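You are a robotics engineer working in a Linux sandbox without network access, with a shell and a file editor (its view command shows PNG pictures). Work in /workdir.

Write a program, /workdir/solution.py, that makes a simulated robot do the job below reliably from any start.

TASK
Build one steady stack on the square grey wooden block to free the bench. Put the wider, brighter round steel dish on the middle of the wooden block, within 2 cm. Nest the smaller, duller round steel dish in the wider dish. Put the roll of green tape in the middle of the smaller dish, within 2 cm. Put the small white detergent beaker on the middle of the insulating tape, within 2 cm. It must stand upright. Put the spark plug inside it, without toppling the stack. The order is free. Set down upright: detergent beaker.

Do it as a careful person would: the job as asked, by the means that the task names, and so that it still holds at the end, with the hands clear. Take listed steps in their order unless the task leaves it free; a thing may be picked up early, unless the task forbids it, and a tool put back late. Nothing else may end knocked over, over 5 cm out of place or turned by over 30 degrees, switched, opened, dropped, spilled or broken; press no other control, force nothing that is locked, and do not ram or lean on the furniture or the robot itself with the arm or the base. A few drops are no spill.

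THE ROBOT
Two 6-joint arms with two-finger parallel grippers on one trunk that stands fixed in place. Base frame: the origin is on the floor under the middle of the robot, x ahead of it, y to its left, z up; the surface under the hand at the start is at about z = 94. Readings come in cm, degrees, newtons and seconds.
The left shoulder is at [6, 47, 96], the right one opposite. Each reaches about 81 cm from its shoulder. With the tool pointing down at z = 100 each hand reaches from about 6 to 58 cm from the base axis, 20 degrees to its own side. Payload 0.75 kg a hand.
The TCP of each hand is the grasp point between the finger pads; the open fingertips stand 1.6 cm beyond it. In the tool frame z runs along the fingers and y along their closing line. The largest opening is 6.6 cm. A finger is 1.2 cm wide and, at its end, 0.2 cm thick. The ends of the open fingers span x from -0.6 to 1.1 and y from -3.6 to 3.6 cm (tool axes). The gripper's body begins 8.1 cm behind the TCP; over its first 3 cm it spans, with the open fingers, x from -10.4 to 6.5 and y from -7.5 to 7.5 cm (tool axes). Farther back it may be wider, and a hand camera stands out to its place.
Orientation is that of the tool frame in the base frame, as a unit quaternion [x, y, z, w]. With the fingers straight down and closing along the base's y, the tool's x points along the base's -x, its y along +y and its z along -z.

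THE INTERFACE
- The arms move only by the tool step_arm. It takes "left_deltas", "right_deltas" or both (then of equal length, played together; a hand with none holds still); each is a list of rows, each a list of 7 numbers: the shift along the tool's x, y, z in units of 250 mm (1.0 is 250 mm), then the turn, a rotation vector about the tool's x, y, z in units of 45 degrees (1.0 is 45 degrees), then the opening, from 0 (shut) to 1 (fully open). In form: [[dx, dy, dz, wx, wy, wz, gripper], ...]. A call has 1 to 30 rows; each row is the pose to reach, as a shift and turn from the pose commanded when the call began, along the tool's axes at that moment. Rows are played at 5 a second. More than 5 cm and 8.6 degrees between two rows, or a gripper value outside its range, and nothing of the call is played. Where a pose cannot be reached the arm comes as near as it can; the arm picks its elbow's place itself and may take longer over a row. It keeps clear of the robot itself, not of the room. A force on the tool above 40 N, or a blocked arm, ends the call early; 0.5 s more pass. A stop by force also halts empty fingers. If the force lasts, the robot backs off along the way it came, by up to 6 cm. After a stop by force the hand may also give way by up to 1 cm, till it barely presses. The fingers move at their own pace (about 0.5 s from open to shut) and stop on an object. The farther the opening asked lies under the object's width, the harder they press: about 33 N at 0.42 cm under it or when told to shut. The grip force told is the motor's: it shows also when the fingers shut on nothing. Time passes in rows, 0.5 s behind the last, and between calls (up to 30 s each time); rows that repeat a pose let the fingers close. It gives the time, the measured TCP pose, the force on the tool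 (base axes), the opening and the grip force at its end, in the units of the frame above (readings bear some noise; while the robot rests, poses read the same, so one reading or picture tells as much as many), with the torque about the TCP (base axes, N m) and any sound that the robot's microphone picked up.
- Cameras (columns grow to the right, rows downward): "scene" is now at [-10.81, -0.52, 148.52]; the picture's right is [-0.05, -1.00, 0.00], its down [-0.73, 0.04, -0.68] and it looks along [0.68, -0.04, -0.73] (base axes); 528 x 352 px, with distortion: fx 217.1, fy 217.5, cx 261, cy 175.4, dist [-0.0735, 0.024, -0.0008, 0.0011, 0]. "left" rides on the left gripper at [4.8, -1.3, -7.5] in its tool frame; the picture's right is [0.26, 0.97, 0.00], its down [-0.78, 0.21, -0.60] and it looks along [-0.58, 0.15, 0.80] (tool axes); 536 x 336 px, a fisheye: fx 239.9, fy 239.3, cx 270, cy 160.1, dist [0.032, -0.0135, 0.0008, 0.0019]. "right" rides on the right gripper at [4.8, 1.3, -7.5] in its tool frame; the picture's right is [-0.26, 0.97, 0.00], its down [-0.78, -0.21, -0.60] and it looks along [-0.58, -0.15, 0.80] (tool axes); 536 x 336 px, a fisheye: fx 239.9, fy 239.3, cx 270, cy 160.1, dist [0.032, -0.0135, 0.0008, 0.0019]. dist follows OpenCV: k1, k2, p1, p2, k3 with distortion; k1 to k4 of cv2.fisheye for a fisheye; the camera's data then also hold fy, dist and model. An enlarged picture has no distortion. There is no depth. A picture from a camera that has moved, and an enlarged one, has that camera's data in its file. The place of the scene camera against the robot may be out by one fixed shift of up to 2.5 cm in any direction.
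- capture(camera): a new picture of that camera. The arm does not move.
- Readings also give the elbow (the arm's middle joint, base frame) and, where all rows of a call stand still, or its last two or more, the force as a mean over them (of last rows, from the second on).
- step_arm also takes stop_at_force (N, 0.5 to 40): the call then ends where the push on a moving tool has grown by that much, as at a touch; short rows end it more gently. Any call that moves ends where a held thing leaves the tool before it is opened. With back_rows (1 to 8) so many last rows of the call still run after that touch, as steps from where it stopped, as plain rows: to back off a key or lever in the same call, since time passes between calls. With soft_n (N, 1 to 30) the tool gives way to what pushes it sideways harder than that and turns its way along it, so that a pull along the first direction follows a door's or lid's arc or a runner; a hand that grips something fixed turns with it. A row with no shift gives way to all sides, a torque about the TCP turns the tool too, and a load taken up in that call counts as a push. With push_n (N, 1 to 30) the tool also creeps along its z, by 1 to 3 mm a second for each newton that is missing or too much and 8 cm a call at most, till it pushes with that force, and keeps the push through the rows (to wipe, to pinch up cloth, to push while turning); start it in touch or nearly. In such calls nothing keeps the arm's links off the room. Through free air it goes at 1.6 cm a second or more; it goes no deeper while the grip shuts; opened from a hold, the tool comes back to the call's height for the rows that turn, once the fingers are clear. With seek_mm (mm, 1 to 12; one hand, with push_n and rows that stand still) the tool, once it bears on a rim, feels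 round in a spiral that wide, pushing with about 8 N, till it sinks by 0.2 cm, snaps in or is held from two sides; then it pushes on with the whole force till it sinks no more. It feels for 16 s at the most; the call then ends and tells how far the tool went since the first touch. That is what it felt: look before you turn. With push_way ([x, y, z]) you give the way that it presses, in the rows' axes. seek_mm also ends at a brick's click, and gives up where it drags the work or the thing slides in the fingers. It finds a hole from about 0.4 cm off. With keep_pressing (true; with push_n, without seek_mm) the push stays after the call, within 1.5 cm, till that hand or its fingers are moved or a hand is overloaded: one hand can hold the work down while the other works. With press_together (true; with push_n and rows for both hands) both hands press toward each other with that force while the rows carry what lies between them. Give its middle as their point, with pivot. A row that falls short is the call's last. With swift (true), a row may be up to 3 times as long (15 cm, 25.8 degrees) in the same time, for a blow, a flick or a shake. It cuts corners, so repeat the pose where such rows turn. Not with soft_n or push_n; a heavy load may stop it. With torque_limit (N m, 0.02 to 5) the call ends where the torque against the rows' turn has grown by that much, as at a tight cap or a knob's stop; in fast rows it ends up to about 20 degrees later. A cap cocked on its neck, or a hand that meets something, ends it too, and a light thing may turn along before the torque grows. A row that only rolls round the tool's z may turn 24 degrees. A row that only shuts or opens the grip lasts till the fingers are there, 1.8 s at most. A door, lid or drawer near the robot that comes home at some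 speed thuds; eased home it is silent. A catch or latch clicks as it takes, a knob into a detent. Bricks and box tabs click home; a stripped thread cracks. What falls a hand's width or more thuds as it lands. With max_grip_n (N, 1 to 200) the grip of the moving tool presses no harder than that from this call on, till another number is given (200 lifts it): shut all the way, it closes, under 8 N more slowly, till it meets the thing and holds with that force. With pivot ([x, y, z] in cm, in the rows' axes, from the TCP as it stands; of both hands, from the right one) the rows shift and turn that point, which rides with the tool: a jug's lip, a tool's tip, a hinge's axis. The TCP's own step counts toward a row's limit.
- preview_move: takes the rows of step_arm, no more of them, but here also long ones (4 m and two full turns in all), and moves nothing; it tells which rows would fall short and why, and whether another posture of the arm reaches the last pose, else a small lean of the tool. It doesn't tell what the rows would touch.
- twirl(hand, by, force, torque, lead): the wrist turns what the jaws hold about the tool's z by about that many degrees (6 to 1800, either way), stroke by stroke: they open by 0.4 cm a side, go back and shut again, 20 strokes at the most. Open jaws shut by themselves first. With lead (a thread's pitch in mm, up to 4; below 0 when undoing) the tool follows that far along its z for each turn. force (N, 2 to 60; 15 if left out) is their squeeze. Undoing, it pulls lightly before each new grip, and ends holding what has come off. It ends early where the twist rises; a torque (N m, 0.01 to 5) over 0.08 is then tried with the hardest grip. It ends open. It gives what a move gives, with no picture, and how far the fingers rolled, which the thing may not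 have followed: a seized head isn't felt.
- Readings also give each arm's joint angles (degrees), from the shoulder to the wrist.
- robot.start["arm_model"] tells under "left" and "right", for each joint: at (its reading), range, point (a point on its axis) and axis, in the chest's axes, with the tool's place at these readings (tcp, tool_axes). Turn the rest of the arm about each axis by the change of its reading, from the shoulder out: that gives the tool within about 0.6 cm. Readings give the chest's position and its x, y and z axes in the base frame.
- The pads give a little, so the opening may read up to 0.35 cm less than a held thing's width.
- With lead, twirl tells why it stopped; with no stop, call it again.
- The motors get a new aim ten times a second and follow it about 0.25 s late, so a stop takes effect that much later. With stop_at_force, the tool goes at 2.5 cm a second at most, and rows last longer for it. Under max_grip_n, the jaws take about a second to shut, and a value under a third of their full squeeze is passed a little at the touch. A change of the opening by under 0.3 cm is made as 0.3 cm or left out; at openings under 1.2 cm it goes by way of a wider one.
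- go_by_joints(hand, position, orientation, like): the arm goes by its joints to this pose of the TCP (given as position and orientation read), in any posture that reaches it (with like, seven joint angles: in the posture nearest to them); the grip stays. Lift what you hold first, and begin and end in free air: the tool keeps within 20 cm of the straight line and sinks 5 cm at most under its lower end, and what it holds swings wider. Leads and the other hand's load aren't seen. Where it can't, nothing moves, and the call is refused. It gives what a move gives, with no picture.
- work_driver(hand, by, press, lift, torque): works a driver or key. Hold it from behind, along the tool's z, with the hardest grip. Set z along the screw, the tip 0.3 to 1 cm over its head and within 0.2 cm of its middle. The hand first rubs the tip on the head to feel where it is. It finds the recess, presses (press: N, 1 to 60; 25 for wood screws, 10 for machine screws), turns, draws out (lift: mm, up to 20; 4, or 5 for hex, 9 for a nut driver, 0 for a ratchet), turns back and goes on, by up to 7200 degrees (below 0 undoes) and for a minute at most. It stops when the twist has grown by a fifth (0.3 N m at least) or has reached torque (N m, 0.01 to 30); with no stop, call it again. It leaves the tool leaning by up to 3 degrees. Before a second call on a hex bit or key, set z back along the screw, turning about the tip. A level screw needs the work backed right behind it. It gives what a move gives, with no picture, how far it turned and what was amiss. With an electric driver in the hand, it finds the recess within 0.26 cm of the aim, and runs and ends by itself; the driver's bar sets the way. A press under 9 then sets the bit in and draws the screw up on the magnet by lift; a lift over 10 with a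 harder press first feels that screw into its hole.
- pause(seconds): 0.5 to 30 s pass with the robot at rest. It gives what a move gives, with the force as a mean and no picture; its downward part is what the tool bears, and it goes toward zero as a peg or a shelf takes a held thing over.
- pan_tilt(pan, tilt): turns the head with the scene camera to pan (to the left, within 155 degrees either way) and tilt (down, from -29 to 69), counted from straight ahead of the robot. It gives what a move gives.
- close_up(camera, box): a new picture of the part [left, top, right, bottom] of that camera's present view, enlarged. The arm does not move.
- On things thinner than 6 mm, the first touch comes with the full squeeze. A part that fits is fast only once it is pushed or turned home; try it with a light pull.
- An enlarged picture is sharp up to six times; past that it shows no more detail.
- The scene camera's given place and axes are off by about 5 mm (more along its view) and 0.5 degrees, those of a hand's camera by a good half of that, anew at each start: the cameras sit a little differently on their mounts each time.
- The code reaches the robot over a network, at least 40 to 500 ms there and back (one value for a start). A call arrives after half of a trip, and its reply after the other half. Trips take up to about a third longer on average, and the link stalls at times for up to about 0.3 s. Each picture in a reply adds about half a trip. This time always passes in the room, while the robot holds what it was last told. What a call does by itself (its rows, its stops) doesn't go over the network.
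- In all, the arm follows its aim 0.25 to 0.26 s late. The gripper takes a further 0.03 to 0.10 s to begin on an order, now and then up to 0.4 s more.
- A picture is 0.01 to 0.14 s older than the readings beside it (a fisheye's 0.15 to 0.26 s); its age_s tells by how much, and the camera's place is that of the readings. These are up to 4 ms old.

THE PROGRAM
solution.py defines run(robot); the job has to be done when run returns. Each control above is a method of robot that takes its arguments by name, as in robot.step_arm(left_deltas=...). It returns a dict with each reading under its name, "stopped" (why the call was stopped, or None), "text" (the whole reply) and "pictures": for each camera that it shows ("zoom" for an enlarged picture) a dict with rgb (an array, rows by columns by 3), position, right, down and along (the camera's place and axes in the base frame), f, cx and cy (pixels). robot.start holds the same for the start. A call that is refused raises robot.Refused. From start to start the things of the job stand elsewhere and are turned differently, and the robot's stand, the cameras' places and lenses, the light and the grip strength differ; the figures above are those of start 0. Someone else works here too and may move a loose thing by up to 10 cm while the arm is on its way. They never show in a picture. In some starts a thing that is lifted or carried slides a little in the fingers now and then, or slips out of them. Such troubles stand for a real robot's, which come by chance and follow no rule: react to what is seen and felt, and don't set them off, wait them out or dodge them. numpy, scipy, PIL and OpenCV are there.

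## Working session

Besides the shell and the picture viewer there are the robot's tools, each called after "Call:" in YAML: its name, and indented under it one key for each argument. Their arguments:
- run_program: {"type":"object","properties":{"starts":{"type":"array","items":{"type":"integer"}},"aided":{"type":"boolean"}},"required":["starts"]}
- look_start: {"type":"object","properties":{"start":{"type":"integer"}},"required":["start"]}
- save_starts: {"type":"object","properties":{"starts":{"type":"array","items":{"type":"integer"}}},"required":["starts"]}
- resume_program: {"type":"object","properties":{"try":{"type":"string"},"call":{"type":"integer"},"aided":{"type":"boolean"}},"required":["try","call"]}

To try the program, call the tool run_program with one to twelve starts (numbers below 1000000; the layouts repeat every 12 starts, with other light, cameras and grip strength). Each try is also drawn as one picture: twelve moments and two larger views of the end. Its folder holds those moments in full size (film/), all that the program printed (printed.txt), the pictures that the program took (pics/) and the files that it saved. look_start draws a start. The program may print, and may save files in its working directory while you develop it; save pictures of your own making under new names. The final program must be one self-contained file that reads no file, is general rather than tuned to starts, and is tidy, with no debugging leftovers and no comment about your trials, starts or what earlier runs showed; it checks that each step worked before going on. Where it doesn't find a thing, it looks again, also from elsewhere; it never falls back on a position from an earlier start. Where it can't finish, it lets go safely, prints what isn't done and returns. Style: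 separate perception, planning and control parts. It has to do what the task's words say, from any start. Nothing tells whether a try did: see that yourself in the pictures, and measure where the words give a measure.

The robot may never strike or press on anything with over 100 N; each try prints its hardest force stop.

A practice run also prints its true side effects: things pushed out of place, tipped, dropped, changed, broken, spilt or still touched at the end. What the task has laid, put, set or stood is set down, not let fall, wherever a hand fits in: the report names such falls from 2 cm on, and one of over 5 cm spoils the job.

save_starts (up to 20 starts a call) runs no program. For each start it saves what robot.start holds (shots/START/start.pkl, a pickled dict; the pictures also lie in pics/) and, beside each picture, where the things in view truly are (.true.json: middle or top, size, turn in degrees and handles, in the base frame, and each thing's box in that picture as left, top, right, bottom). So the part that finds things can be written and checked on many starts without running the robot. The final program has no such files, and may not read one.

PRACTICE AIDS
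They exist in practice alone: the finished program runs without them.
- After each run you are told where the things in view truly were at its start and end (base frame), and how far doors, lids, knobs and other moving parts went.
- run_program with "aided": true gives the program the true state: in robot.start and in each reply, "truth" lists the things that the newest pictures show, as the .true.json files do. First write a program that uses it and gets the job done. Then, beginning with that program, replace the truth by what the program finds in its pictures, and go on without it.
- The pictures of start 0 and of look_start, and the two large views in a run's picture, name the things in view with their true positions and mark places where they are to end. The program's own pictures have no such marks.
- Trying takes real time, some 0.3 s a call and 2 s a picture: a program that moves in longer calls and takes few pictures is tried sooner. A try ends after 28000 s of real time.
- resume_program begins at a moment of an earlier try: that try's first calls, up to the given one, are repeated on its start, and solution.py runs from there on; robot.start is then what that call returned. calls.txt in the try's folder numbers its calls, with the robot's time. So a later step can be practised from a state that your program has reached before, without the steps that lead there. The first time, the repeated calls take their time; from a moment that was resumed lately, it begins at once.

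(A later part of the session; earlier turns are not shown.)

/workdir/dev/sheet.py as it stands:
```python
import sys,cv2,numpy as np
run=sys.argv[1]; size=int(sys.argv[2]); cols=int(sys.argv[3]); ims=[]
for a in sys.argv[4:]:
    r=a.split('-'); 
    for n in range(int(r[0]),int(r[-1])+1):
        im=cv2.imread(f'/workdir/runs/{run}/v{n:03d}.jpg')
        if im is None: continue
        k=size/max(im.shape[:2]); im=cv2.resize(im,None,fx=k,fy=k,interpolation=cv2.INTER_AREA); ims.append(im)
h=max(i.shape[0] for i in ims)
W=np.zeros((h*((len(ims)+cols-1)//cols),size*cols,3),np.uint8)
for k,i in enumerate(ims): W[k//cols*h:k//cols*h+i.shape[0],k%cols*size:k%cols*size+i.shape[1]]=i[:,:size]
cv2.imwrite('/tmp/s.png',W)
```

```bash
cd /workdir && cat src/e_control.py; sed -n 200,300p src/b_models.py; ls runs | tail -5; ls runs/$(ls runs | tail -1)
```

```text
# ============================================================================
# Control
# ============================================================================

class Setback(Exception):
    """A step did not go as planned; the job looks again and goes on from what it finds."""


class OutOfReach(Setback):
    """A pose lies beyond the arm's limits; the arm has not moved."""


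class Link:
    """Passes calls to the robot and keeps its latest readings."""

    def __init__(self, robot):
        self.robot, self.readings = robot, robot.start

    def act(self, control, **arguments):
        try:
            self.readings = getattr(self.robot, control)(**arguments)
        except self.robot.Refused as refusal:
            raise Setback(f"{control} was refused: {refusal}") from refusal
        return self.readings

    def close_up(self, camera, box):
        return self.robot.close_up(camera=camera, box=[int(v) for v in box])["pictures"]["zoom"]


class Arm:
    """Moves one arm along joint paths, making up for the way its soft joints trail."""

    # How far a joint rests from its command after it has moved up, and after it has moved down.
    TRAIL = np.array([(-0.25, -0.45, -0.15, -0.3, -0.3, -0.3), (0.25, 1.5, 1.05, 0.3, 0.3, 0.3)])
    PARKED = np.array([0.0, -12.0, 82.0, 0.0, 105.0, 0.0])
    PICTURE_BOX = (90, 0, 450, 60)

    def __init__(self, link, hand):
        self.link, self.hand = link, hand
        self.kinematics = Kinematics(link.readings, hand)
        self.trail = self.TRAIL.copy()
        self.command = raised(self.read_pose, 0.22)
        self.opening = Gripper.OPEN
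        self.force = 40.0
        self.mount_error = None
        self.sighted = False

    @property
    def read_pose(self):
        pose = shift(self.link.readings[self.hand + "_position"])
        pose[:3, :3] = Rotation.from_quat(self.link.readings[self.hand + "_orientation"]).as_matrix()
        return pose

    @property
    def pose(self):
        return self.kinematics.forward(self.joints)

    @property
    def joints(self):
        return self.kinematics.solve(self.read_pose)

    @property
    def width(self):
        return self.link.readings[self.hand + "_width"]

    def hulls(self):
        """Sets of points whose hulls cover the arm."""
        cube = box_points(np.full(3, -4.5), np.full(3, 4.5), 9)
        links = self.kinematics.links(self.joints)
        return ([transform(self.pose, part) for part in Gripper.BODY + Gripper.fingers(self.width)]
                + [(part[:, None] + cube).reshape(-1, 3) for part in (links[:7], links[7:])])

    def _play(self, commands, **options):
        """Send tool poses as rows; raise a Setback if the robot ends them early."""
        steps = inverse(self.command) @ commands
        rows = np.c_[origin(steps) / 25, rotation_vector(steps) / 45,
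                     np.full(len(steps), self.opening / Gripper.OPEN)]
        reply = self.link.act("step_arm", **{self.hand + "_deltas": rows.tolist()},
                              max_grip_n=self.force, **options)
        self.command = commands[-1]
        if reply["stopped"] or any("out of reach" in key for key in reply):
            self.command = self.read_pose
            raise Setback(f"the {self.hand} arm stopped early: {reply['stopped'] or 'out of reach'}")

    def follow(self, corners, pace, free=True):
        """Go through joint corners at a pace in cm a row; free says that nothing will be touched."""
        dense = np.vstack([np.linspace(a, b, 24) for a, b in zip(corners, corners[1:])])
        poses = self.kinematics.frames(dense)[2]
        steps = inverse(poses[:-1]) @ poses[1:]
        effort = np.maximum(norm(origin(steps)) / pace, norm(rotation_vector(steps)) / min(2.5 * pace, 6.0))
        effort = np.r_[0, np.cumsum(effort)]
        count = int(np.ceil(effort[-1])) + 2
        speed = np.minimum(np.minimum(np.arange(count), np.arange(count)[::-1]) / 2 + 0.5, 1)
        marks = np.r_[0, np.cumsum(speed)] / speed.sum() * effort[-1]
        path = np.stack([np.interp(marks, effort, column) for column in dense.T], 1)

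        trail, aims = self.joints - self.kinematics.solve(self.command), []
        for before, joints in zip(path, path[1:]):
            edge = np.where(joints > before, *self.trail)
            room = np.minimum(10 * np.abs(joints - before), 1.0)
            trail = trail + np.clip(edge - trail, -room, room)
            aims.append(joints - trail)
        commands = self.kinematics.frames(aims)[2]
        while len(commands):
            within = norm(rotation_vector(inverse(self.command) @ commands[:30])) < 110
            count = len(within) if within.all() else within.argmin()
            self._play(commands[:count])
            commands = commands[count:]
        if free:
            seen = np.clip(self.joints - self.kinematics.solve(self.command),
                           self.TRAIL[0] - 0.8, 1.6 * self.TRAIL[1] + 0.6)
            self.trail += 0.7 * (seen - self.trail) * np.isclose(self.trail, trail)
            self.trail.sort(axis=0)

    def glide(self, target, pace=1.2, free=True):
        """Take the tool straight to a pose."""
        corners = self.kinematics.inverse(straight_line(self.pose, target, 6))
        if not np.isfinite(self.kinematics.strain(corners[1:], slack=3)).all():
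            raise OutOfReach("the pose is out of reach")
        self.follow(np.vstack([self.joints, corners[1:]]), pace, free)

    def lift(self, height):
        self.follow([self.joints, self.kinematics.lifted(self.joints, height)], 1.2)

    def is_at(self, target, within):
        return (norm(origin(target) - origin(self.pose)) < within
                and norm(rotation_vector(target @ inverse(self.pose))) < 10 * within)

    def reach(self, target, within):
        """Glide to a pose in free air and take out what is left of the miss."""
        for _ in range(3):
            if not self.is_at(target, within):
                self.glide(target)

    def grip(self, opening, force=None):
        self.opening, self.force = opening, force or self.force
        self._play(np.stack([self.command] * 4))

    def release(self, opening):
        """Open the fingers to an opening, or as much further as it takes for them to let go."""
        for _ in range(3):
            self.grip(min(max(opening, self.width + 0.6), Gripper.OPEN))
            if self.link.readings[self.hand + "_finger_force"] < 1.5 or self.width < self.opening:
                break

    def view(self):
        """The hand camera's picture with the fingers left out; it calibrates the mount on them."""
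        view = View(self.link.close_up(self.hand, self.PICTURE_BOX))
        mount = inverse(self.read_pose) @ view.pose
        if self.mount_error is None and self.width > Gripper.OPEN - 0.1:
            view.pose = mount
            self.mount_error = finger_offset(view)
        if self.mount_error is not None:
            mount = shift(-self.mount_error) @ mount
        view.pose = self.pose @ mount
        for finger, side in zip(Gripper.fingers(self.width), (-1, 1)):
            view.hide(transform(self.pose, np.vstack([finger + 0.12 * way for way in (Z, Y, -Y, -X)])))
        return view


class Head:
    """Takes sharp, wide pictures of the bench with the scene camera."""

    TILT = 42
    TILES = [(left, top, left + 192, top + 128) for top in (62, 162) for left in (0, 168, 336)]

    def __init__(self, link):
        self.link = link
        self.first_pan = link.readings["head pan, tilt"][0]
        self.correction = np.eye(4)

    def view(self, pan, arms):
        self.link.act("pan_tilt", pan=self.first_pan + pan, tilt=self.TILT)
        view = View(stitch([self.link.close_up("scene", box) for box in self.TILES]))
        view.pose = self.correction @ view.pose
        for arm in arms:
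            for hull in arm.hulls():
                view.hide(hull)
        return view


    def suspect(self):
        """Whether a picture has failed to show it where earlier ones did."""
        return self.sightings > 0 and not self.confirmed

    @property
    def doubt(self):
        return (STANDING if self.level else ASKEW) * max(0.75 ** self.sightings, 0.4)

    def distance(self, points):
        return self.shape.distance((points - self.place) @ self.pose[:3, :3])

    def skin(self):
        return transform(self.pose, self.shape.skin)

    def seat(self):
        return self.place + self.shape.seat * Z

    def on_bench(self):
        return self.skin()[:, 2].min() < BENCH_Z + 1.5

    def expect(self, pose, level=False):
        """Believe it to be at a new pose, which pictures have yet to confirm."""
        self.pose, self.level, self.sightings, self.confirmed = pose, level, 0, False

    def lose(self):
        self.expect(None)


def gap(points, things):
    """How far each set of points stays from the things."""
    least = np.full(points.shape[:-2], np.inf)
    for thing in things:
        near = norm(points - thing.place) < thing.shape.radius + thing.shape.height + 4
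        distances = np.full(near.shape, np.inf)
        distances[near] = thing.distance(points[near])
        least = np.minimum(least, distances.min(-1))
    return least


def resting(shape, *tilts):
    """The rests of a round shape that touches a surface with its axis at each of the tilts."""
    return [(shift(-rotate(turn(Y, tilt), shape.skin)[:, 2].min() * Z) @ turn(Y, tilt), 360 if tilt else 0)
            for tilt in tilts]


def make_things():
    """The things in the order in which they are stacked."""
    return [
        Thing("wooden block", BLOCK_SHAPE, [(np.eye(4), 90)], 0.52, 0.45, BLOCK_PALENESS),
        Thing("wide dish", WIDE_DISH_SHAPE, resting(WIDE_DISH_SHAPE, 0, 12, 24, 36), 0.58, 0.55),
        Thing("small dish", SMALL_DISH_SHAPE, resting(SMALL_DISH_SHAPE, 0, 12, 24, 36), 0.55, 0.52),
        Thing("tape", TAPE_SHAPE, resting(TAPE_SHAPE, 0, 20, 40), 0.62, 0.6),
        Thing("beaker", BEAKER_SHAPE, resting(BEAKER_SHAPE, 0, 87, 65), 0.62, 0.6),
        Thing("spark plug", PLUG_SHAPE, resting(PLUG_SHAPE, 90), 0.39, 0.3, PLUG_PALENESS),
    ]


class Gripper:
    """The hand in its tool frame: two wedge-shaped fingers on a rail, a camera and its mount."""

    OPEN = 6.6
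    TIP = np.array([0.5, 0.0, 1.6])
    EYE = np.array([4.8, 0.0, -7.5])
    # Cross-sections of a shut finger: z, least and greatest x, inner and outer y.
    SECTIONS = np.array([(-8.0, -2.0, 2.4, 0.6, 2.6), (-4.2, -2.3, 2.7, 0.45, 2.55),
                         (-1.4, -1.02, 1.62, 0.25, 1.43), (1.6, 0.05, 1.02, -0.04, 0.1)])
    BODY = [box_points((-2.4, -7.5, -10.6), (2.4, 7.5, -8.0), 1.7),
            box_points((2.4, -2.6, -9.5), (6.2, 2.6, -6.5), 1.9),
            box_points((-11.2, -2.7, -14.5), (-5.5, 2.7, -9.0), 1.9),
            box_points((-5.5, -3.0, -21.0), (3.0, 3.0, -10.6), 3.0)]

    @classmethod
    def corners(cls, z, opening, side):
        """The four corners of a finger's cross-section at each z."""
        low, high, inner, outer = (np.interp(z, cls.SECTIONS[:, 0], c) for c in cls.SECTIONS.T[1:])
        return np.stack([np.stack([x, side * (y + opening / 2), z], -1)
                         for x, y in ((low, inner), (high, inner), (high, outer), (low, outer))])

    @classmethod
    def fingers(cls, opening):
        z = np.r_[np.arange(1.6, -2, -0.4), np.arange(-2.2, -8, -0.8)]
        return [cls.corners(z, opening, side).reshape(-1, 3) for side in (-1, 1)]

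    @classmethod
    def outline(cls, eye):
        """The silhouette of the open fingers' ends, as the hand's own camera sees it."""
        lines = []
        for side in (-1, 1):
            tip, root = cls.corners(np.array([1.6, -1.4]), cls.OPEN, side).swapaxes(0, 1)
            rays = (tip + root) / 2 - eye
            spread = rays @ np.cross(rays.mean(0), root.mean(0) - tip.mean(0)) / norm(rays)
            lines += [np.linspace(tip[k], root[k], 24)[1:] for k in (spread.argmin(), spread.argmax())]
            lines.append(np.linspace(tip[0], tip[1], 8)[1:-1])
        return np.vstack(lines), np.vstack([unit(np.gradient(line, axis=0)) for line in lines])

    @staticmethod
    def distance(points):
        """The outline is all in sight of the hand's camera, so nothing of it counts as hidden."""
        return np.ones(points.shape[:-1])


018_start152
018_start153
018_start154
018_start155
018_start175
calls.txt
film
film.png
log.txt
pics
printed.txt
solution.py
v001.jpg
v002.jpg
v002.pkl
v003.jpg
v003.pkl
v004.jpg
v004.pkl
v005.jpg
v005.pkl
v006.jpg
v006.pkl
v007.jpg
v007.pkl
v008.jpg
v009.jpg
v009.pkl
v010.jpg
v010.pkl
v011.jpg
v011.pkl
v012.jpg
v012.pkl
v013.jpg
v013.pkl
v014.jpg
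v014.pkl
v015.jpg
v015.pkl
v016.jpg
v016.pkl
v017.jpg
v017.pkl
v018.jpg
v018.pkl
v019.jpg
v019.pkl
v020.jpg
v020.pkl
v021.jpg
v021.pkl
v022.jpg
v022.pkl
v023.jpg
v023.pkl
v024.jpg
v024.pkl
v025.jpg
v025.pkl
v026.jpg
v026.pkl
v027.jpg
v027.pkl
v028.jpg
v028.pkl
v029.jpg
v029.pkl
v030.jpg
v030.pkl
v031.jpg
v031.pkl
v032.jpg
v032.pkl
v033.jpg
v033.pkl
v034.jpg
v034.pkl
v035.jpg
v035.pkl
v036.jpg
v036.pkl
v037.jpg
v037.pkl
v038.jpg
v038.pkl
v039.jpg
v039.pkl
v040.jpg
v040.pkl
v041.jpg
v041.pkl
v042.jpg
v042.pkl
v043.jpg
v043.pkl
v044.jpg
v044.pkl
v045.jpg
v045.pkl
v046.jpg
v046.pkl
v047.jpg
v047.pkl
v048.jpg
v048.pkl
v049.jpg
v049.pkl
v050.jpg
v050.pkl
v051.jpg
v051.pkl
v052.jpg
v052.pkl
v053.jpg
v053.pkl
v054.jpg
v054.pkl
```

```bash
cd /workdir && grep -v '^  c' runs/018_start154/log.txt | sed -E 's/ trail [^]]*\]//' | cut -c1-260 | head -40; cat dev/debug.py
```

```text
   ? wooden block level z94 0.68 at [38. 31. 94.] err[2.03 1.93 0.  ] tilt0/0 5s
   ? wide dish level z94 0.69 at [ 46. -12.  94.] err[2.29 1.14 0.  ] tilt0/0 2s
   ? small dish level z94 0.73 at [39. 50. 94.] err[2.12 2.2  0.05] tilt0/0 2s
   ? tape level z94 0.92 at [55. 26. 94.] err[2.56 1.79 0.05] tilt0/0 2s
   ? beaker level z94 0.88 at [45.  5. 94.] err[ 2.61  1.32 -0.05] tilt0/0 2s
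   ? spark plug level z94 0.41 at [77.  8. 95.] err[ 22.44 -24.09  -0.04] tilt90/0 6s
#1 scan 
     wooden block [37.82 30.65 94.  ] 0.90 err[2.02 1.65 0.  ] tilt0/0 
     wide dish [ 45.14 -11.25  94.  ] 0.84 err[1.64 1.85 0.  ] tilt0/0 
     small dish [38.86 49.62 94.  ] 0.74 err[2.26 1.92 0.05] tilt0/0 
     tape [54.58 26.21 94.  ] 0.95 err[2.08 1.71 0.05] tilt0/0 
     beaker [44.21  5.33 94.  ] 0.92 err[ 1.91  1.63 -0.05] tilt0/0 
     spark plug [77.1   8.47 95.16] 0.50 err[ 22.3  -23.83  -0.04] tilt90/0
  mount left [-0.02 -0.27 -0.03]
#2 look c10 4.2s jump [ 2.18  1.48 -0.06  5.12 -2.48 -2.68]
     - wooden 0.97@0.27 err[2.02 1.65 0.  ] tilt0/0
     + tape 0.93@1.00 err[2.03 1.67 0.05] tilt0/0
     + beaker 0.98@0.18 err[ 2.06  1.76 -0.05] tilt0/0
     - spark  0.12@1.00 err[ 22.3  -23.83  -0.04] tilt90/0
#3 look c12 2.2s jump [ 0.32  0.17  0.2   0.58  0.59 -0.18]
     + wooden 0.91@0.94 err[2.07 1.67 0.  ] tilt0/0
     + small  0.89@0.34 err[2.15 1.89 0.05] tilt0/0
     + tape 0.94@1.00 err[2.   1.61 0.05] tilt0/0
  mount right [-0.11  0.35  0.03]
#4 look c15 2.8s jump [ 0.1   1.14 -0.09  0.5   1.75 -1.3 ]
     + wooden 0.85@1.00 err[2.09 1.89 0.  ] tilt0/0
     + small  0.65@0.55 err[2.03 1.73 0.05] tilt0/0
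     + tape 0.91@1.00 err[2.08 1.62 0.05] tilt0/0
     + beaker 0.88@1.00 err[ 2.01  1.6  -0.05] tilt0/0
     - spark  0.25@1.00 err[ 22.3  -23.83  -0.04] tilt90/0
#5 look c17 2.9s jump [-0.07  0.09 -0.01  0.13  0.74 -0.36]
     + wide d 0.83@0.79 err[1.76 1.72 0.  ] tilt0/0
     + beaker 0.91@0.80 err[ 1.98  1.62 -0.05] tilt0/0
     - spark  0.12@1.00 err[ 22.3  -23.83  -0.04] tilt90/0
#6 look c20 1.9s jump [-0.01 -0.02 -0.02 -0.43  0.06  0.02]
     - spark  0.12@1.00 err[ 22.3  -23.83  -0.04] tilt90/0
!! lost spark plug
   ? spark plug level z94 0.42 at [85.  3. 95.] err[ 30.3  -29.07  -0.04] tilt90/0 2s
#7 look c22 2.0s jump [-0.06  0.01 -0.05 -0.    0.26  0.08]
     + spark  0.44@1.00 err[ 30.35 -29.09  -0.04] tilt90/0


# ---------------------------------------------------------------- development only
import pickle, time, traceback
np.set_printoptions(precision=2, suppress=True, linewidth=200)
_NAMES = ['wood offcut','steel parts dish','oil dish','insulating tape','beaker of detergent','spark plug']
_S = dict(n=0, truth={}, t0=time.time(), views=[])
def _log(*a):
    with open('log.txt','a') as f: print(*a, file=f)
def _wrap(cls, name):
    def deco(f):
        old = getattr(cls, name); setattr(cls, name, lambda *a, **k: f(old, *a, **k))
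    return deco
def _truth(t):
    i = [x.name for x in make_things()].index(t.name); T = _S['truth'].get(_NAMES[i])
    if T is None or t.pose is None: return ''
    mid = transform(t.pose, np.array([[0,0,0 if i==5 else t.shape.height/2]]))[0]
    return f" err{mid-np.array(T['centre'])} tilt{angle_between(z_axis(t.pose),Z):.0f}/{T.get('tilt',0):.0f}"
def _draw(view, things, label, k=1):
    img = (255*(view.colour/255)**.8*(.65+.35*view.clear[...,None])).astype(np.uint8).copy()
    for t in things:
        if t.pose is None: continue
        for u,v in np.clip(view.project(seen_outline(view.eye,t,things)[0]),-99,3000):
            cv2.circle(img,(int(round(u*16)),int(round(v*16))),12,(255,0,0),-1,cv2.LINE_AA,4)
    _S['n'] += 1
    cv2.putText(img,f"{_S['n']} {label}",(4,18),0,.6,(255,255,0),2)
    cv2.imwrite(f"v{_S['n']:03d}.jpg", img[...,::-1], [cv2.IMWRITE_JPEG_QUALITY,88])
@_wrap(Link,'close_up')
def _(old, self, camera, box):
    r = self.robot.close_up(camera=camera, box=[int(v) for v in box]); _S['calls']=_S.get('calls',0)+1
    _note(r)
    return r['pictures']['zoom']
@_wrap(Link,'act')
def _(old, self, control, **k):
    _S['calls']=_S.get('calls',0)+1
    return old(self, control, **k)
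@_wrap(Arm,'view')
def _(old, self):
    had = self.mount_error is not None
    v = old(self); _S['view'] = v; _S['vpose'] = v.pose.copy(); _S['vclear']=v.clear.copy()
    if not had: _log('  mount', self.hand, self.mount_error)
    return v
@_wrap(Head,'view')
def _(old, self, *a):
    v = old(self, *a); _S['view'] = v; return v
@_wrap(Explorer,'scan')
def _(old, self, *a, **k):
    r = old(self, *a, **k); _draw(_S['view'], self.scene.things, 'scan')
    _log(f"#{_S['n']} scan", *[f'\n     {t.name} {t.place if t.pose is not None else None} {support(_S["view"],t,self.scene.standing())[0] if t.pose is not None else 0:.2f}{_truth(t)}' for t in self.scene.things])
    return r
@_wrap(Explorer,'look')
def _(old, self, arm, *a, **k):
    seen = []; t0 = time.time(); _S['view'] = None
    before = dict(poses=[t.pose for t in self.scene.things], state=[(t.level,t.sightings,t.confirmed) for t in self.scene.things], read=arm.read_pose, hand=arm.hand, error=arm.kinematics.error.copy(), cov=arm.kinematics.covariance.copy(), posture=arm.kinematics.posture, held=self.scene.held and self.scene.things.index(self.scene.held), grasp=self.move and self.move.grasp.pose, sighted=arm.sighted, tool=arm.pose, width=arm.width)
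    try:
        r = old(self, arm, *a, **k); seen = r[1]; return r
    finally:
        v = _S['view']; sc = self.scene
        if v is not None:
            clear = v.clear; v.clear = _S['vclear']; v._fields = {}
            _draw(v, sc.things, arm.hand)
            pickle.dump(dict(before, png=cv2.imencode('.png',v.colour.astype(np.uint8))[1], f=v.focal, c=v.centre, pose=_S['vpose'], after=v.pose, after_poses=[t.pose for t in sc.things], truth=dict(_S['truth'])), open(f"v{_S['n']:03d}.pkl",'wb'))
            out = f"#{_S['n']} look c{_S['calls']} {time.time()-t0:.1f}s jump {displacement(before['tool'],arm.pose)}"
            for t in sc.things:
                if t.pose is None: continue
                v.clear = _S['vclear'] if t is sc.held else clear; v._fields = {}
                s, share = support(v, t, sc.standing())
                if share > .1: out += f"\n     {'H' if t is sc.held else '+' if t in seen else '-'} {t.name[:6]} {s:.2f}@{share:.2f}{_truth(t)}"
                if t is sc.held: out += f" grasp {origin(self.move.grasp.pose)} {z_axis(self.move.grasp.pose)}"
            _log(out); v.clear = clear; v._fields = {}
@_wrap(Arm,'follow')
def _(old, self, corners, pace, *a, **k):
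    try: old(self, corners, pace, *a, **k)
    finally:
        r = self.link.readings; want = self.kinematics.frames(corners[-1])[2]
        _log(f"  c{_S['calls']} t{r['time_s']:.0f} {self.hand[0]} to {origin(self.kinematics.forward(corners[-1]))} miss {origin(self.read_pose)-origin(want)} {norm(rotation_vector(self.read_pose@inverse(want))):.1f} F{np.round(r[self.hand+'_force'])} w{self.width} trail {np.round(self.joints-self.kinematics.solve(self.command),1)}", r['stopped'] or '', *[f'{k}: {r[k]}' for k in r if 'sound' in k or 'heard' in k])
@_wrap(Arm,'grip')
def _(old, self, *a, **k):
    p = self.read_pose
    try: old(self, *a, **k)
    finally:
        r = self.link.readings
        _log(f"  c{_S['calls']} grip {a} w{self.width} f{r[self.hand+'_finger_force']} moved {origin(self.read_pose)-origin(p)} F{np.round(r[self.hand+'_force'])}", r['stopped'] or '', *[f'{k}: {r[k]}' for k in r if 'sound' in k or 'heard' in k])
@_wrap(Handler,'pick')
def _(old, self, m):
    _log(f'== pick {m.thing.name} {m.arm.hand} {type(m.goal).__name__} cost {m.cost:.1f} q {np.round(m.arm.kinematics.inverse(m.thing.pose@m.grasp.pose))} grasp {origin(m.grasp.pose)} {z_axis(m.grasp.pose)}'); return old(self, m)
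@_wrap(Arm,'grip')
def _(old, self, opening, *a, **k):
    job=_S['job']
    if opening==0 and job.move: _S['mine']=_NAMES[job.scene.things.index(job.move.thing)]
    return old(self, opening, *a, **k)
@_wrap(Handler,'place')
def _(old, self):
    _log(f'== place {self.move.thing.name} {type(self.move.goal).__name__}'); return old(self)
@_wrap(Scene,'_best_match')
def _(old, self, view, thing, level, height, centre, reach):
    t0=time.time(); r = old(self, view, thing, level, height, centre, reach)
    if r[0] > .8*thing.hint: _log(f'   ? {thing.name} {"level" if level else "loose"} z{height:.0f} {r[0]:.2f} at {np.round(r[1].place)}{_truth(r[1])} {time.time()-t0:.0f}s')
    return r
@_wrap(Scene,'find_inside')
def _(old, self, view, thing, cup):
    r = old(self, view, thing, cup); _log('   ? inside', r, r and support(view, thing, self.standing()), _truth(thing)); return r
@_wrap(Thing,'lose')
def _(old, self):
    _log('!! lost', self.name); old(self)
    if traceback.extract_stack()[-3].name not in ('peer_into_cup','next_move'): _S.setdefault('setbacks',[]).append(f"#{_S['n']} lost {self.name}")
def _note(r):
    for t in r.get('truth',[]):
        o = _S['truth'].get(t['name']); job = _S.get('job')
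        mine = job and _S.get('mine')==t['name']
        if mine and job.scene.held is None and job.move is None: _S['mine']=None
        if o and t['name'] in _NAMES and not mine and norm(np.array(o['centre'])-t['centre'])>0.7:
            m = f"MOVED {t['name']} {o['centre']}->{t['centre']} tilt {t.get('tilt',0)}"; _log('!!', m); _S.setdefault('setbacks',[]).append(f"#{_S['n']} {t['name'][:9]} moved {norm(np.array(o['centre'])-t['centre']):.1f}")
        _S['truth'][t['name']] = t
@_wrap(Job,'run')
def _(old, self):
    _S['job'] = self; return old(self)
@_wrap(Setback,'__init__')
def _(old, self, *a):
    _log('!! setback', *a); _S.setdefault('setbacks',[]).append(f"#{_S['n']} {a[0][:70]}"); old(self, *a)
_run = run
_print = print
def print(*a, **k):
    if 'file' in k or not str(a[0]).startswith('Looking again'): _print(*a, **k)
def run(robot):
    try: _run(robot)
    except Exception:
        _log(traceback.format_exc()); print(traceback.format_exc()[-250:])
    print('real %.0f s, %d looks' % (time.time()-_S['t0'], _S['n']), *_S.get('setbacks',[])[:8], sep='; ')
```

```bash
cd /workdir && sed -n 130,200p src/b_models.py
```

```text
    foil: np.ndarray
    contrast: tuple
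    evenness: float
    bareness: float
    detail: float

    def __call__(self, view, poses, on_bench):
        body, patch, around = (view.project(transform(poses, points))
                               for points in (self.body, self.patch, self.surround if on_bench else self.foil))
        shown, inner = view.sample(view.clear, patch) + 1e-6, view.sample(view.lightness, patch)
        level, bench = np.average(inner, -1, shown), view.bench_colour.min()
        outer = np.where(view.sample(view.clear, around), view.sample(view.lightness, around), bench)
        if not on_bench:
            outer = np.maximum(np.percentile(outer, 20, -1, keepdims=True), bench)
        flaws = (np.average((inner - level[..., None]) ** 2, -1, shown) / self.evenness ** 2
                 + (np.median(np.abs(outer - bench), axis=-1) / self.bareness) ** 2
                 + (np.maximum(view.sample(view.chroma, body).mean(-1) - 0.15, 0) / 0.08) ** 2)
        sight = view.eye - origin(poses)
        judged = (shown.mean(-1) > 0.15) & (view.focal > self.detail * norm(sight)) & (unit(sight)[..., 2] > 0.42)
        return judged * np.exp(-flaws) * np.interp(level - np.median(outer, axis=-1), self.contrast, (0, 1))


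BLOCK_TOP = np.array(list(product((-5, -1.7, 1.7, 5), (-5, -1.7, 1.7, 5), [5.0])))
BLOCK_SURROUND = np.array([(x, y, 5) for x, y in product((-8, -3, 3, 8), repeat=2) if 8 in (abs(x), abs(y))])
BLOCK_PALENESS = Paleness(
    body=BLOCK_TOP, patch=BLOCK_TOP, surround=BLOCK_SURROUND, foil=BLOCK_SURROUND,
    contrast=(0.0, 0.25), evenness=0.13, bareness=1.0, detail=3.0)
PLUG_PALENESS = Paleness(
    body=np.linspace(-3 * Z, 3 * Z, 7), patch=np.linspace((-0.15, 0, 1.4), (-0.15, 0, 2.2), 3),
    surround=np.array([(0, side * y, z) for side in (-1, 1) for y, z in (
        (0.7, -4.9), (2.2, -3.0), (2.4, -1.0), (2.0, 0.8), (1.7, 2.0), (1.4, 3.4), (0.7, 4.8))]),
    foil=np.array(list(product([0], (-0.4, 0.4), (-2.9, -2.3, -1.7, -0.7)))),
    contrast=(0.15, 0.55), evenness=0.6, bareness=0.3, detail=5.3)

# How far a pose may be off, as a shift and a turn.
STANDING = np.array([0.4, 0.4, 0.01, 0.01, 0.01, 3.0])
ASKEW = np.array([0.4, 0.4, 0.4, 5.0, 5.0, 5.0])


@dataclass(eq=False)
class Thing:
    """One thing of the job.

    rests lists the ways it can lie on a level surface, the usual one first, each as
    (pose, period of its turn).
    proof is the share of its outline that has to lie on edges for it to count as seen,
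    and hint the score that makes a place worth a closer look.
    paleness helps to find a thing on the bench whose outline alone is not distinct.
    pose is None while it is not known; last_pose tells where it was last seen or let go.
    level says that it is known to rest as usual, on the bench or on the seat of another thing.
    sightings counts the pictures that have shown it at its pose.
    confirmed says that the pictures leave no doubt that it is still there.
    """
    name: str
    shape: object
    rests: list = ()
    proof: float = 0.5
    hint: float = 0.5
    paleness: Paleness = None
    pose: np.ndarray = None
    last_pose: np.ndarray = None
    level: bool = False
    sightings: int = 0
    confirmed: bool = False

    @property
    def place(self):
        return origin(self.pose)

    @property
    def suspect(self):
```

View /workdir/runs/018_start154/v001.jpg

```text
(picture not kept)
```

```bash
cd /workdir && python3 dev/sheet.py 018_start154 520 3 2-7; cat dev/s1.py; cat dev/r2.py | head -30; cat dev/common.py
```

```text
# replay finds after a loss: new code on recorded views
from common import *
from r2 import scene_of
import re
for run in sys.argv[1:]:
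    n=None; done=set()
    for line in open(f'/workdir/runs/{run}/log.txt'):
        m=re.match(r'#(\d+) (look|scan)',line)
        if m: n=int(m[1]) if m[2]=='look' else None
        m=re.match(r'   \? (wooden block|wide dish|small dish|tape|beaker|spark plug) (level|loose) z(\d+) ([\d.]+) at \[(.*?)\]',line)
        if m and n and (n,m[1]) not in done:
            done.add((n,m[1]))
            try: v,d=loadv(run,n)
            except FileNotFoundError: continue
            v.pose=d['after']; sc=scene_of(d); i=[t.name for t in sc.things].index(m[1]); t=sc.things[i]
            if d['held'] is not None: continue
            t.pose=None; t.last_pose=np.eye(4); t.sightings=0
            out=[]
            old=Scene._best_match
            def bm(self,view,thing,level,*s):
                r=old(self,view,thing,level,*s); out.append(f"{'L' if level else 'a'}{s[0]:.0f}:{r[0]:.2f}"); return r
            Scene._best_match=bm
            c=np.array(list(map(float,m[5].split()))); t0=time.time()
            ok=sc.find(v,t,c,15); Scene._best_match=old
            T=np.array(d['truth'][NAMES[i]]['centre'])
            print(run[-3:],n,m[1][:6],'was',m[2],m[3],m[4],'| now',*out, ok and np.round(transform(t.pose,np.array([[0,0,0 if i==5 else t.shape.height/2]]))[0]-T,1), f'{time.time()-t0:.0f}s',flush=True)
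from common import *
import sys
def scene_of(d):
    sc=Scene()
    for t,p,s in zip(sc.things,d['after_poses'],d['state']): t.pose=p; t.level,t.sightings,t.confirmed=s
    return sc
if __name__=='__main__':
  for n in map(int,sys.argv[2:]):
    v,d=loadv(sys.argv[1],n); v.pose=d['after']; sc=scene_of(d); plug=sc.things[5]; plug.expect(None)
    for level in (True,False):
        t0=time.time(); s,t=sc._best_match(v,plug,level,94.,np.array(d['truth']['spark plug']['centre']),22); print(n,level,'%.2f'%s,t and t.place,t and z_axis(t.pose),'%.0fs'%(time.time()-t0),d['truth']['spark plug']['centre'])
import glob, pickle, time, sys
import numpy as np, cv2
for f in sorted(glob.glob('/workdir/src/*.py')): exec(compile(open(f).read(), f, 'exec'))
np.set_printoptions(precision=2, suppress=True, linewidth=180)
NAMES=['wood offcut','steel parts dish','oil dish','insulating tape','beaker of detergent','spark plug']
def load(run):
    log = pickle.load(open(f'/workdir/runs/{run}/log.pkl','rb'))
    T={}
    for e in log:
        for t in e[2].get('truth',[]): T.setdefault(t['name'],t)
    return log,T
def true_pose(t,i):
    c=np.array(t['centre'])
    if i==5: return shift(c)@turn(Z,t['yaw'])@turn(Y,90)
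    return shift([c[0],c[1],t['foot_top_z'][0]])@turn(Z,t['yaw'])
def overlay(view, things, k=1, img=None, col=(255,0,0)):
    if img is None:
        img=(view.colour*(.6+.4*view.clear[...,None])).astype(np.uint8); img=cv2.resize(img,None,fx=k,fy=k,interpolation=cv2.INTER_CUBIC)
    for t in things:
        if t.pose is None: continue
        for u,v in (view.project(pictured_outline(view,t,things)[0])+.5)*k-.5:
            cv2.circle(img,(int(round(u*16)),int(round(v*16))),12,col,-1,cv2.LINE_AA,4)
    return img
def save(img,f): cv2.imwrite(f,img[...,::-1])
def grid(ims,cols):
    h=max(i.shape[0] for i in ims); w=max(i.shape[1] for i in ims)
    W=np.zeros((h*((len(ims)+cols-1)//cols),w*cols,3),np.uint8)
    for k,i in enumerate(ims): W[k//cols*h:k//cols*h+i.shape[0],k%cols*w:k%cols*w+i.shape[1]]=i
    return W
def loadv(run,n):
    d=pickle.load(open(f'/workdir/runs/{run}/v{n:03d}.pkl','rb'))
    P=d['pose']; rgb=cv2.imdecode(d['png'],1)
    v=View(dict(rgb=rgb,right=P[:3,0],down=P[:3,1],along=P[:3,2],position=P[:3,3],f=d['f'],cx=d['c'][0],cy=d['c'][1]))
    v.colour=rgb.astype(np.float32); v.tone=np.sqrt(v.colour); v.lightness=np.log(v.colour.min(2)+8)
    for finger in Gripper.fingers(d['width']): v.hide(transform(d['tool'], np.vstack([finger + 0.12 * way for way in (Z, Y, -Y, -X)])))
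    return v,d
```

View /tmp/s.png

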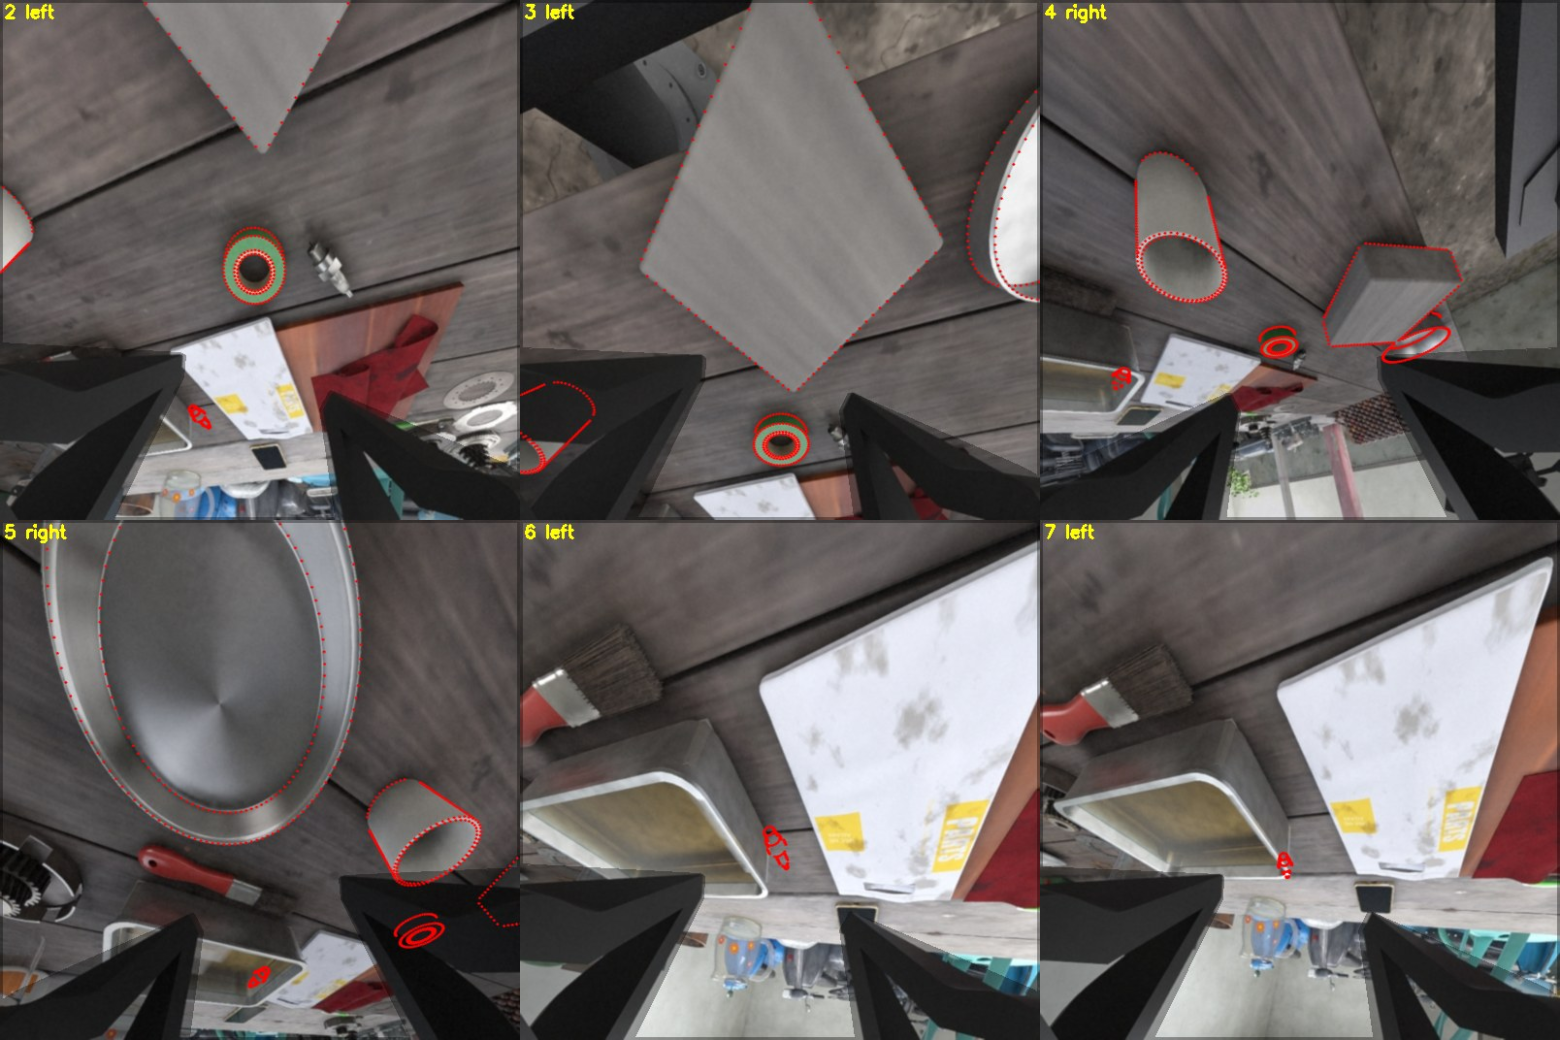

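```bash
cd /workdir && grep -E '^==|^!!|H spark|inside' runs/018_start144/log.txt | sed -n '/pick spark/,$p' | cut -c1-200 | head -70; cat dev/p1.py
```

```text
== pick spark plug left Inside cost 3.2 q [-56.  23.  88.  18.  43. 138.] grasp [-0.56  0.    2.76] [ 0.88 -0.   -0.47]
     H spark  0.66@0.77 err[-0.16  1.62  0.11] tilt94/3 grasp [-0.39 -0.08  2.6 ] [ 0.89  0.02 -0.46]
== place spark plug Inside
     H spark  0.71@0.75 err[-0.15  1.57 -0.01] tilt9/82 grasp [-0.39 -0.09  2.59] [ 0.89  0.02 -0.46]
     H spark  0.74@0.61 err[-0.08  1.59  0.05] tilt16/75 grasp [-0.4  -0.08  2.63] [ 0.88  0.02 -0.47]
!! setback the spark plug has shifted in the hand
== place spark plug Inside
     H spark  0.70@0.76 err[-0.06  1.58  0.17] tilt91/8 grasp [-0.4  -0.09  2.6 ] [ 0.88  0.02 -0.47]
     H spark  0.71@0.76 err[-0.13  1.57  0.2 ] tilt90/6 grasp [-0.38 -0.11  2.58] [ 0.88  0.02 -0.47]
     H spark  0.67@0.76 err[-0.22  1.68  0.04] tilt89/6 grasp [-0.4  -0.07  2.64] [ 0.88  0.01 -0.48]
!! lost spark plug
   ? inside False False 
   ? inside False False 
   ? inside False False 
== pick spark plug left Inside cost 3.1 q [ -43.   19.   94.  -28.   49. -121.] grasp [-0.56  0.    2.76] [ 0.88 -0.   -0.47]
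     H spark  0.71@0.78 err[-0.05  1.67  0.13] tilt93/29 grasp [-0.31 -0.07  2.81] [ 0.89  0.01 -0.45]
== place spark plug Inside
     H spark  0.73@0.77 err[-0.12  1.55  0.06] tilt8/83 grasp [-0.31 -0.07  2.85] [ 0.88  0.01 -0.47]
!! setback the spark plug has shifted in the hand
== place spark plug Inside
     H spark  0.68@0.75 err[-0.09  1.71  0.31] tilt87/23 grasp [-0.42  0.03  2.9 ] [ 0.85 -0.02 -0.53]
     H spark  0.68@0.77 err[-0.13  1.68  0.14] tilt90/24 grasp [-0.38  0.02  2.91] [ 0.85 -0.01 -0.53]
     H spark  0.64@0.78 err[-0.05  1.71  0.18] tilt90/24 grasp [-0.35  0.    2.89] [ 0.85 -0.01 -0.53]
!! lost spark plug
   ? inside False False 
   ? inside False False 
   ? inside False False 
== pick spark plug left Inside cost 3.1 q [ -42.   20.   93.  -29.   49. -119.] grasp [-0.56  0.    2.76] [ 0.88 -0.   -0.47]
     H spark  0.68@0.78 err[-0.16  1.67  0.  ] tilt93/29 grasp [-0.44 -0.08  2.8 ] [ 0.88 -0.   -0.47]
== place spark plug Inside
     H spark  0.70@0.78 err[-0.1   1.61  0.15] tilt91/26 grasp [-0.41 -0.03  2.81] [ 0.89  0.   -0.46]
     H spark  0.70@0.78 err[-0.06  1.7   0.16] tilt90/26 grasp [-0.39 -0.05  2.78] [ 0.89  0.   -0.46]
     H spark  0.61@0.78 err[-0.11  1.68  0.19] tilt90/26 grasp [-0.37 -0.08  2.77] [ 0.89  0.   -0.46]
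!! lost spark plug
   ? inside False False 
   ? inside False False 
   ? inside False False 
== pick spark plug left Inside cost 3.1 q [ -42.   20.   92.  -29.   50. -117.] grasp [-0.56  0.    2.76] [ 0.88 -0.   -0.47]
     H spark  0.66@0.77 err[-0.15  1.66  0.1 ] tilt93/31 grasp [-0.47 -0.05  2.74] [ 0.88  0.01 -0.47]
== place spark plug Inside
!! setback the left arm stopped early: stopped in row 4 (left hand): the held thing left the tool; the commanded pose is now the measured one
!! lost spark plug
   ? inside False False 
   ? inside False False 
   ? inside False False 
== pick spark plug left Inside cost 3.1 q [ -41.   16.   95.  -21.   55. -125.] grasp [-0.67  0.    2.68] [ 0.94 -0.   -0.34]
!! setback the left arm stopped early: stopped in row 6 (left hand): the held thing left the tool; the commanded pose is now the measured one
!! lost spark plug
== pick spark plug left Inside cost 3.1 q [ -41.   15.   96.  -20.   55. -125.] grasp [-0.67  0.    2.68] [ 0.94 -0.   -0.34]
     H spark  0.81@0.78 err[-0.1   1.74  0.2 ] tilt93/92 grasp [-0.63  0.03  2.77] [ 0.95  0.02 -0.32]
== place spark plug Inside
     H spark  0.70@0.78 err[-0.25  1.65  0.06] tilt15/89 grasp [-0.67 -0.01  2.75] [ 0.93  0.02 -0.36]
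     H spark  0.67@0.65 err[-0.23  1.6   0.17] tilt22/89 grasp [-0.66 -0.01  2.79] [ 0.93  0.02 -0.36]
     H spark  0.75@0.42 err[-0.24  1.63  0.18] tilt25/89 grasp [-0.58 -0.04  2.85] [ 0.93  0.02 -0.38]
!! lost spark plug
   ? inside True (np.float64(0.3730337723077152), 1.0)  err[-0.29  1.62 -0.3 ] tilt27/89
from common import *
import json
class FakeArm: pass
def setup(s):
    st=pickle.load(open(f'/workdir/shots/{s}/start.pkl','rb'))
    T={}
    for f in glob.glob(f'/workdir/shots/{s}/pics/*.true.json')+glob.glob(f'/workdir/shots/{s}/*.true.json'):
        d=json.load(open(f)); d=d if isinstance(d,list) else d.get('things',d)
        for t in d: T.setdefault(t['name'],t)
    if any(n not in T for n in NAMES): T={**T,**load(f'006_start{s}')[1]}
    sc=Scene()
    for i,t in enumerate(sc.things): t.pose=true_pose(T[NAMES[i]],i); t.confirmed=True
    sc.widen_area(); arms=[]
    for h in('left','right'):
        a=FakeArm(); a.hand=h; a.kinematics=Kinematics(st,h); arms.append(a)
    return sc,arms
if __name__=='__main__':
  for s in map(int,sys.argv[1:]):
    sc,arms=setup(s); P=Planner(sc,arms)
    for base,t in zip(sc.things,sc.things[1:]):
      goal=(Inside if t.shape is PLUG_SHAPE else OnTop)(base)
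      for k in range(3):
        t0=time.time(); m=P.move(t,goal); a,g=m.arm,m.grasp
        if a is None: print(s,t.name,'NONE'); t.pose=shift(base.seat()); break
        c=P.place_costs(a,t,g,m.goal); c2=c.min(); pose=m.goal.options(t,g)[0][c.argmin()]
        if m.cost>2.5 or m.goal is not goal or t.shape in(PLUG_SHAPE,): print(s,f'{t.name[:6]} {a.hand[0]} {"" if m.goal is goal else "ASIDE"} c{m.cost:.1f} (st{g.cost:.1f} pl{c2:.1f}) tilt {angle_between(z_axis(t.pose@g.pose),-Z):.0f}/{angle_between(z_axis(pose@g.pose),-Z):.0f} camx {(pose@g.pose)[2,0]:.1f}',np.round(a.kinematics.inverse(t.pose@g.pose)).astype(int).tolist(),np.round(a.kinematics.inverse(pose@g.pose)).astype(int).tolist(),f'{time.time()-t0:.1f}s', (np.round(origin(pose)-(m.goal.base.seat() if m.goal.base else 0),1).tolist(),round(angle_between(z_axis(pose),Z))) if t.shape is PLUG_SHAPE or m.goal is not goal else '')
        t.pose=pose
        if m.goal is goal: break
```

```bash
cd /workdir && grep -nE '^==|^!!|^#' runs/018_start144/log.txt | sed -n '/pick spark/,$p' | cut -c1-120 | head -30; cat dev/p3.py | head -30
```

```text
241:== pick spark plug left Inside cost 3.2 q [-56.  23.  88.  18.  43. 138.] grasp [-0.56  0.    2.76] [ 0.88 -0.   -0.
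243:#38 look c108 1.1s jump [ 0.18 -0.12  0.18 -0.36 -1.17  0.05]
248:#39 look c111 1.4s jump [-0.01  0.   -0.08  0.43 -0.06 -0.01]
254:#40 look c115 1.6s jump [-0.01  0.02 -0.03  0.17  0.03 -0.04]
257:== place spark plug Inside
259:#41 look c118 2.2s jump [-0.09 -0.14 -0.1   0.19  0.23  0.37]
267:#42 look c122 1.9s jump [ 0.01 -0.02  0.06  0.04 -0.04 -0.01]
273:!! setback the spark plug has shifted in the hand
276:== place spark plug Inside
278:#43 look c127 1.9s jump [-0.   -0.04  0.07  0.02 -0.12  0.08]
284:#44 look c130 2.7s jump [ 0.05 -0.02 -0.    0.01 -0.05  0.19]
289:#45 look c133 1.6s jump [-0.03  0.07 -0.05  0.31 -0.   -0.09]
295:#46 look c137 1.4s jump [ 0.12 -0.01 -0.02 -0.19 -0.12  0.06]
298:!! lost spark plug
301:#47 look c140 1.4s jump [-0.1  -0.16 -0.07  0.27 -0.59  0.36]
307:#48 look c142 1.5s jump [ 0.16  0.18  0.02 -0.28  0.21  0.08]
314:#49 look c144 1.4s jump [-0.08 -0.03  0.05  0.09 -0.03 -0.1 ]
321:#50 look c147 1.3s jump [ 0.22  0.22  0.08  0.29 -0.15  0.54]
329:#51 look c149 1.4s jump [-0.15 -0.09  0.02 -0.25  0.04 -0.31]
336:== pick spark plug left Inside cost 3.1 q [ -43.   19.   94.  -28.   49. -121.] grasp [-0.56  0.    2.76] [ 0.88 -0.
338:#52 look c152 1.9s jump [-0.03 -0.03  0.03 -0.21  0.07 -0.31]
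343:#53 look c155 1.2s jump [ 0.03  0.05 -0.08  0.37 -0.02  0.1 ]
350:#54 look c160 1.6s jump [ 0.01  0.02 -0.02  0.17 -0.02  0.03]
353:== place spark plug Inside
355:#55 look c163 1.6s jump [-0.03 -0.13 -0.08  0.58  0.35  0.04]
360:!! setback the spark plug has shifted in the hand
362:== place spark plug Inside
364:#56 look c167 1.5s jump [-0.08  0.04  0.17 -0.31 -0.06 -0.21]
369:#57 look c170 1.6s jump [ 0.03  0.04 -0.06  0.49 -0.03  0.1 ]
373:#58 look c172 1.5s jump [ 0.01 -0.01 -0.01  0.03 -0.01  0.05]
from p1 import *
for s in map(int,sys.argv[1:]):
    sc,arms=setup(s); P=Planner(sc,arms)
    for base,t in zip(sc.things,sc.things[1:5]):
        goal=OnTop(base); m=P.direct(t,goal); a,g=m.arm,m.grasp; k=a.kinematics
        c=P.place_costs(a,t,g,goal); pose=goal.options(t,g)[0][c.argmin()]
        q=k.lifted(k.inverse(t.pose@g.pose),4); a.pose=k.forward(q); a.width=g.width; sc.held=t
        load=transform(inverse(g.pose),t.shape.skin); tool=raised(pose@g.pose,SKIM); t0=time.time()
        lead=P.lead_in(a,tool,load)
        if lead is None: print(s,t.name,'NONE',np.round(k.inverse(tool)))
        else:
            r=P.route(k,q,k.inverse(lead@tool),g.width,load); pts=transform(k.forward(np.linspace(r[1],r[2],17)),load)
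            d=norm((pts.mean(1)-base.seat())[:,:2]); path=k.inverse(straight_line(lead@tool,tool,17))
            print(s,t.name[:5],'open%.1f'%g.opening,'ang %.0f'%((bearing(origin(lead))-bearing(t.place-base.place)+180)%360-180),'strain %.1f'%k.strain(path).max(),'room %.1f'%P._room(k,path,P._hand(g.width,load)),'nearest %.0f'%d.min(),'z %.1f-%.1f'%(pts[...,2].min(),pts[...,2].min(1).max()))
        t.pose=pose; sc.held=None
```

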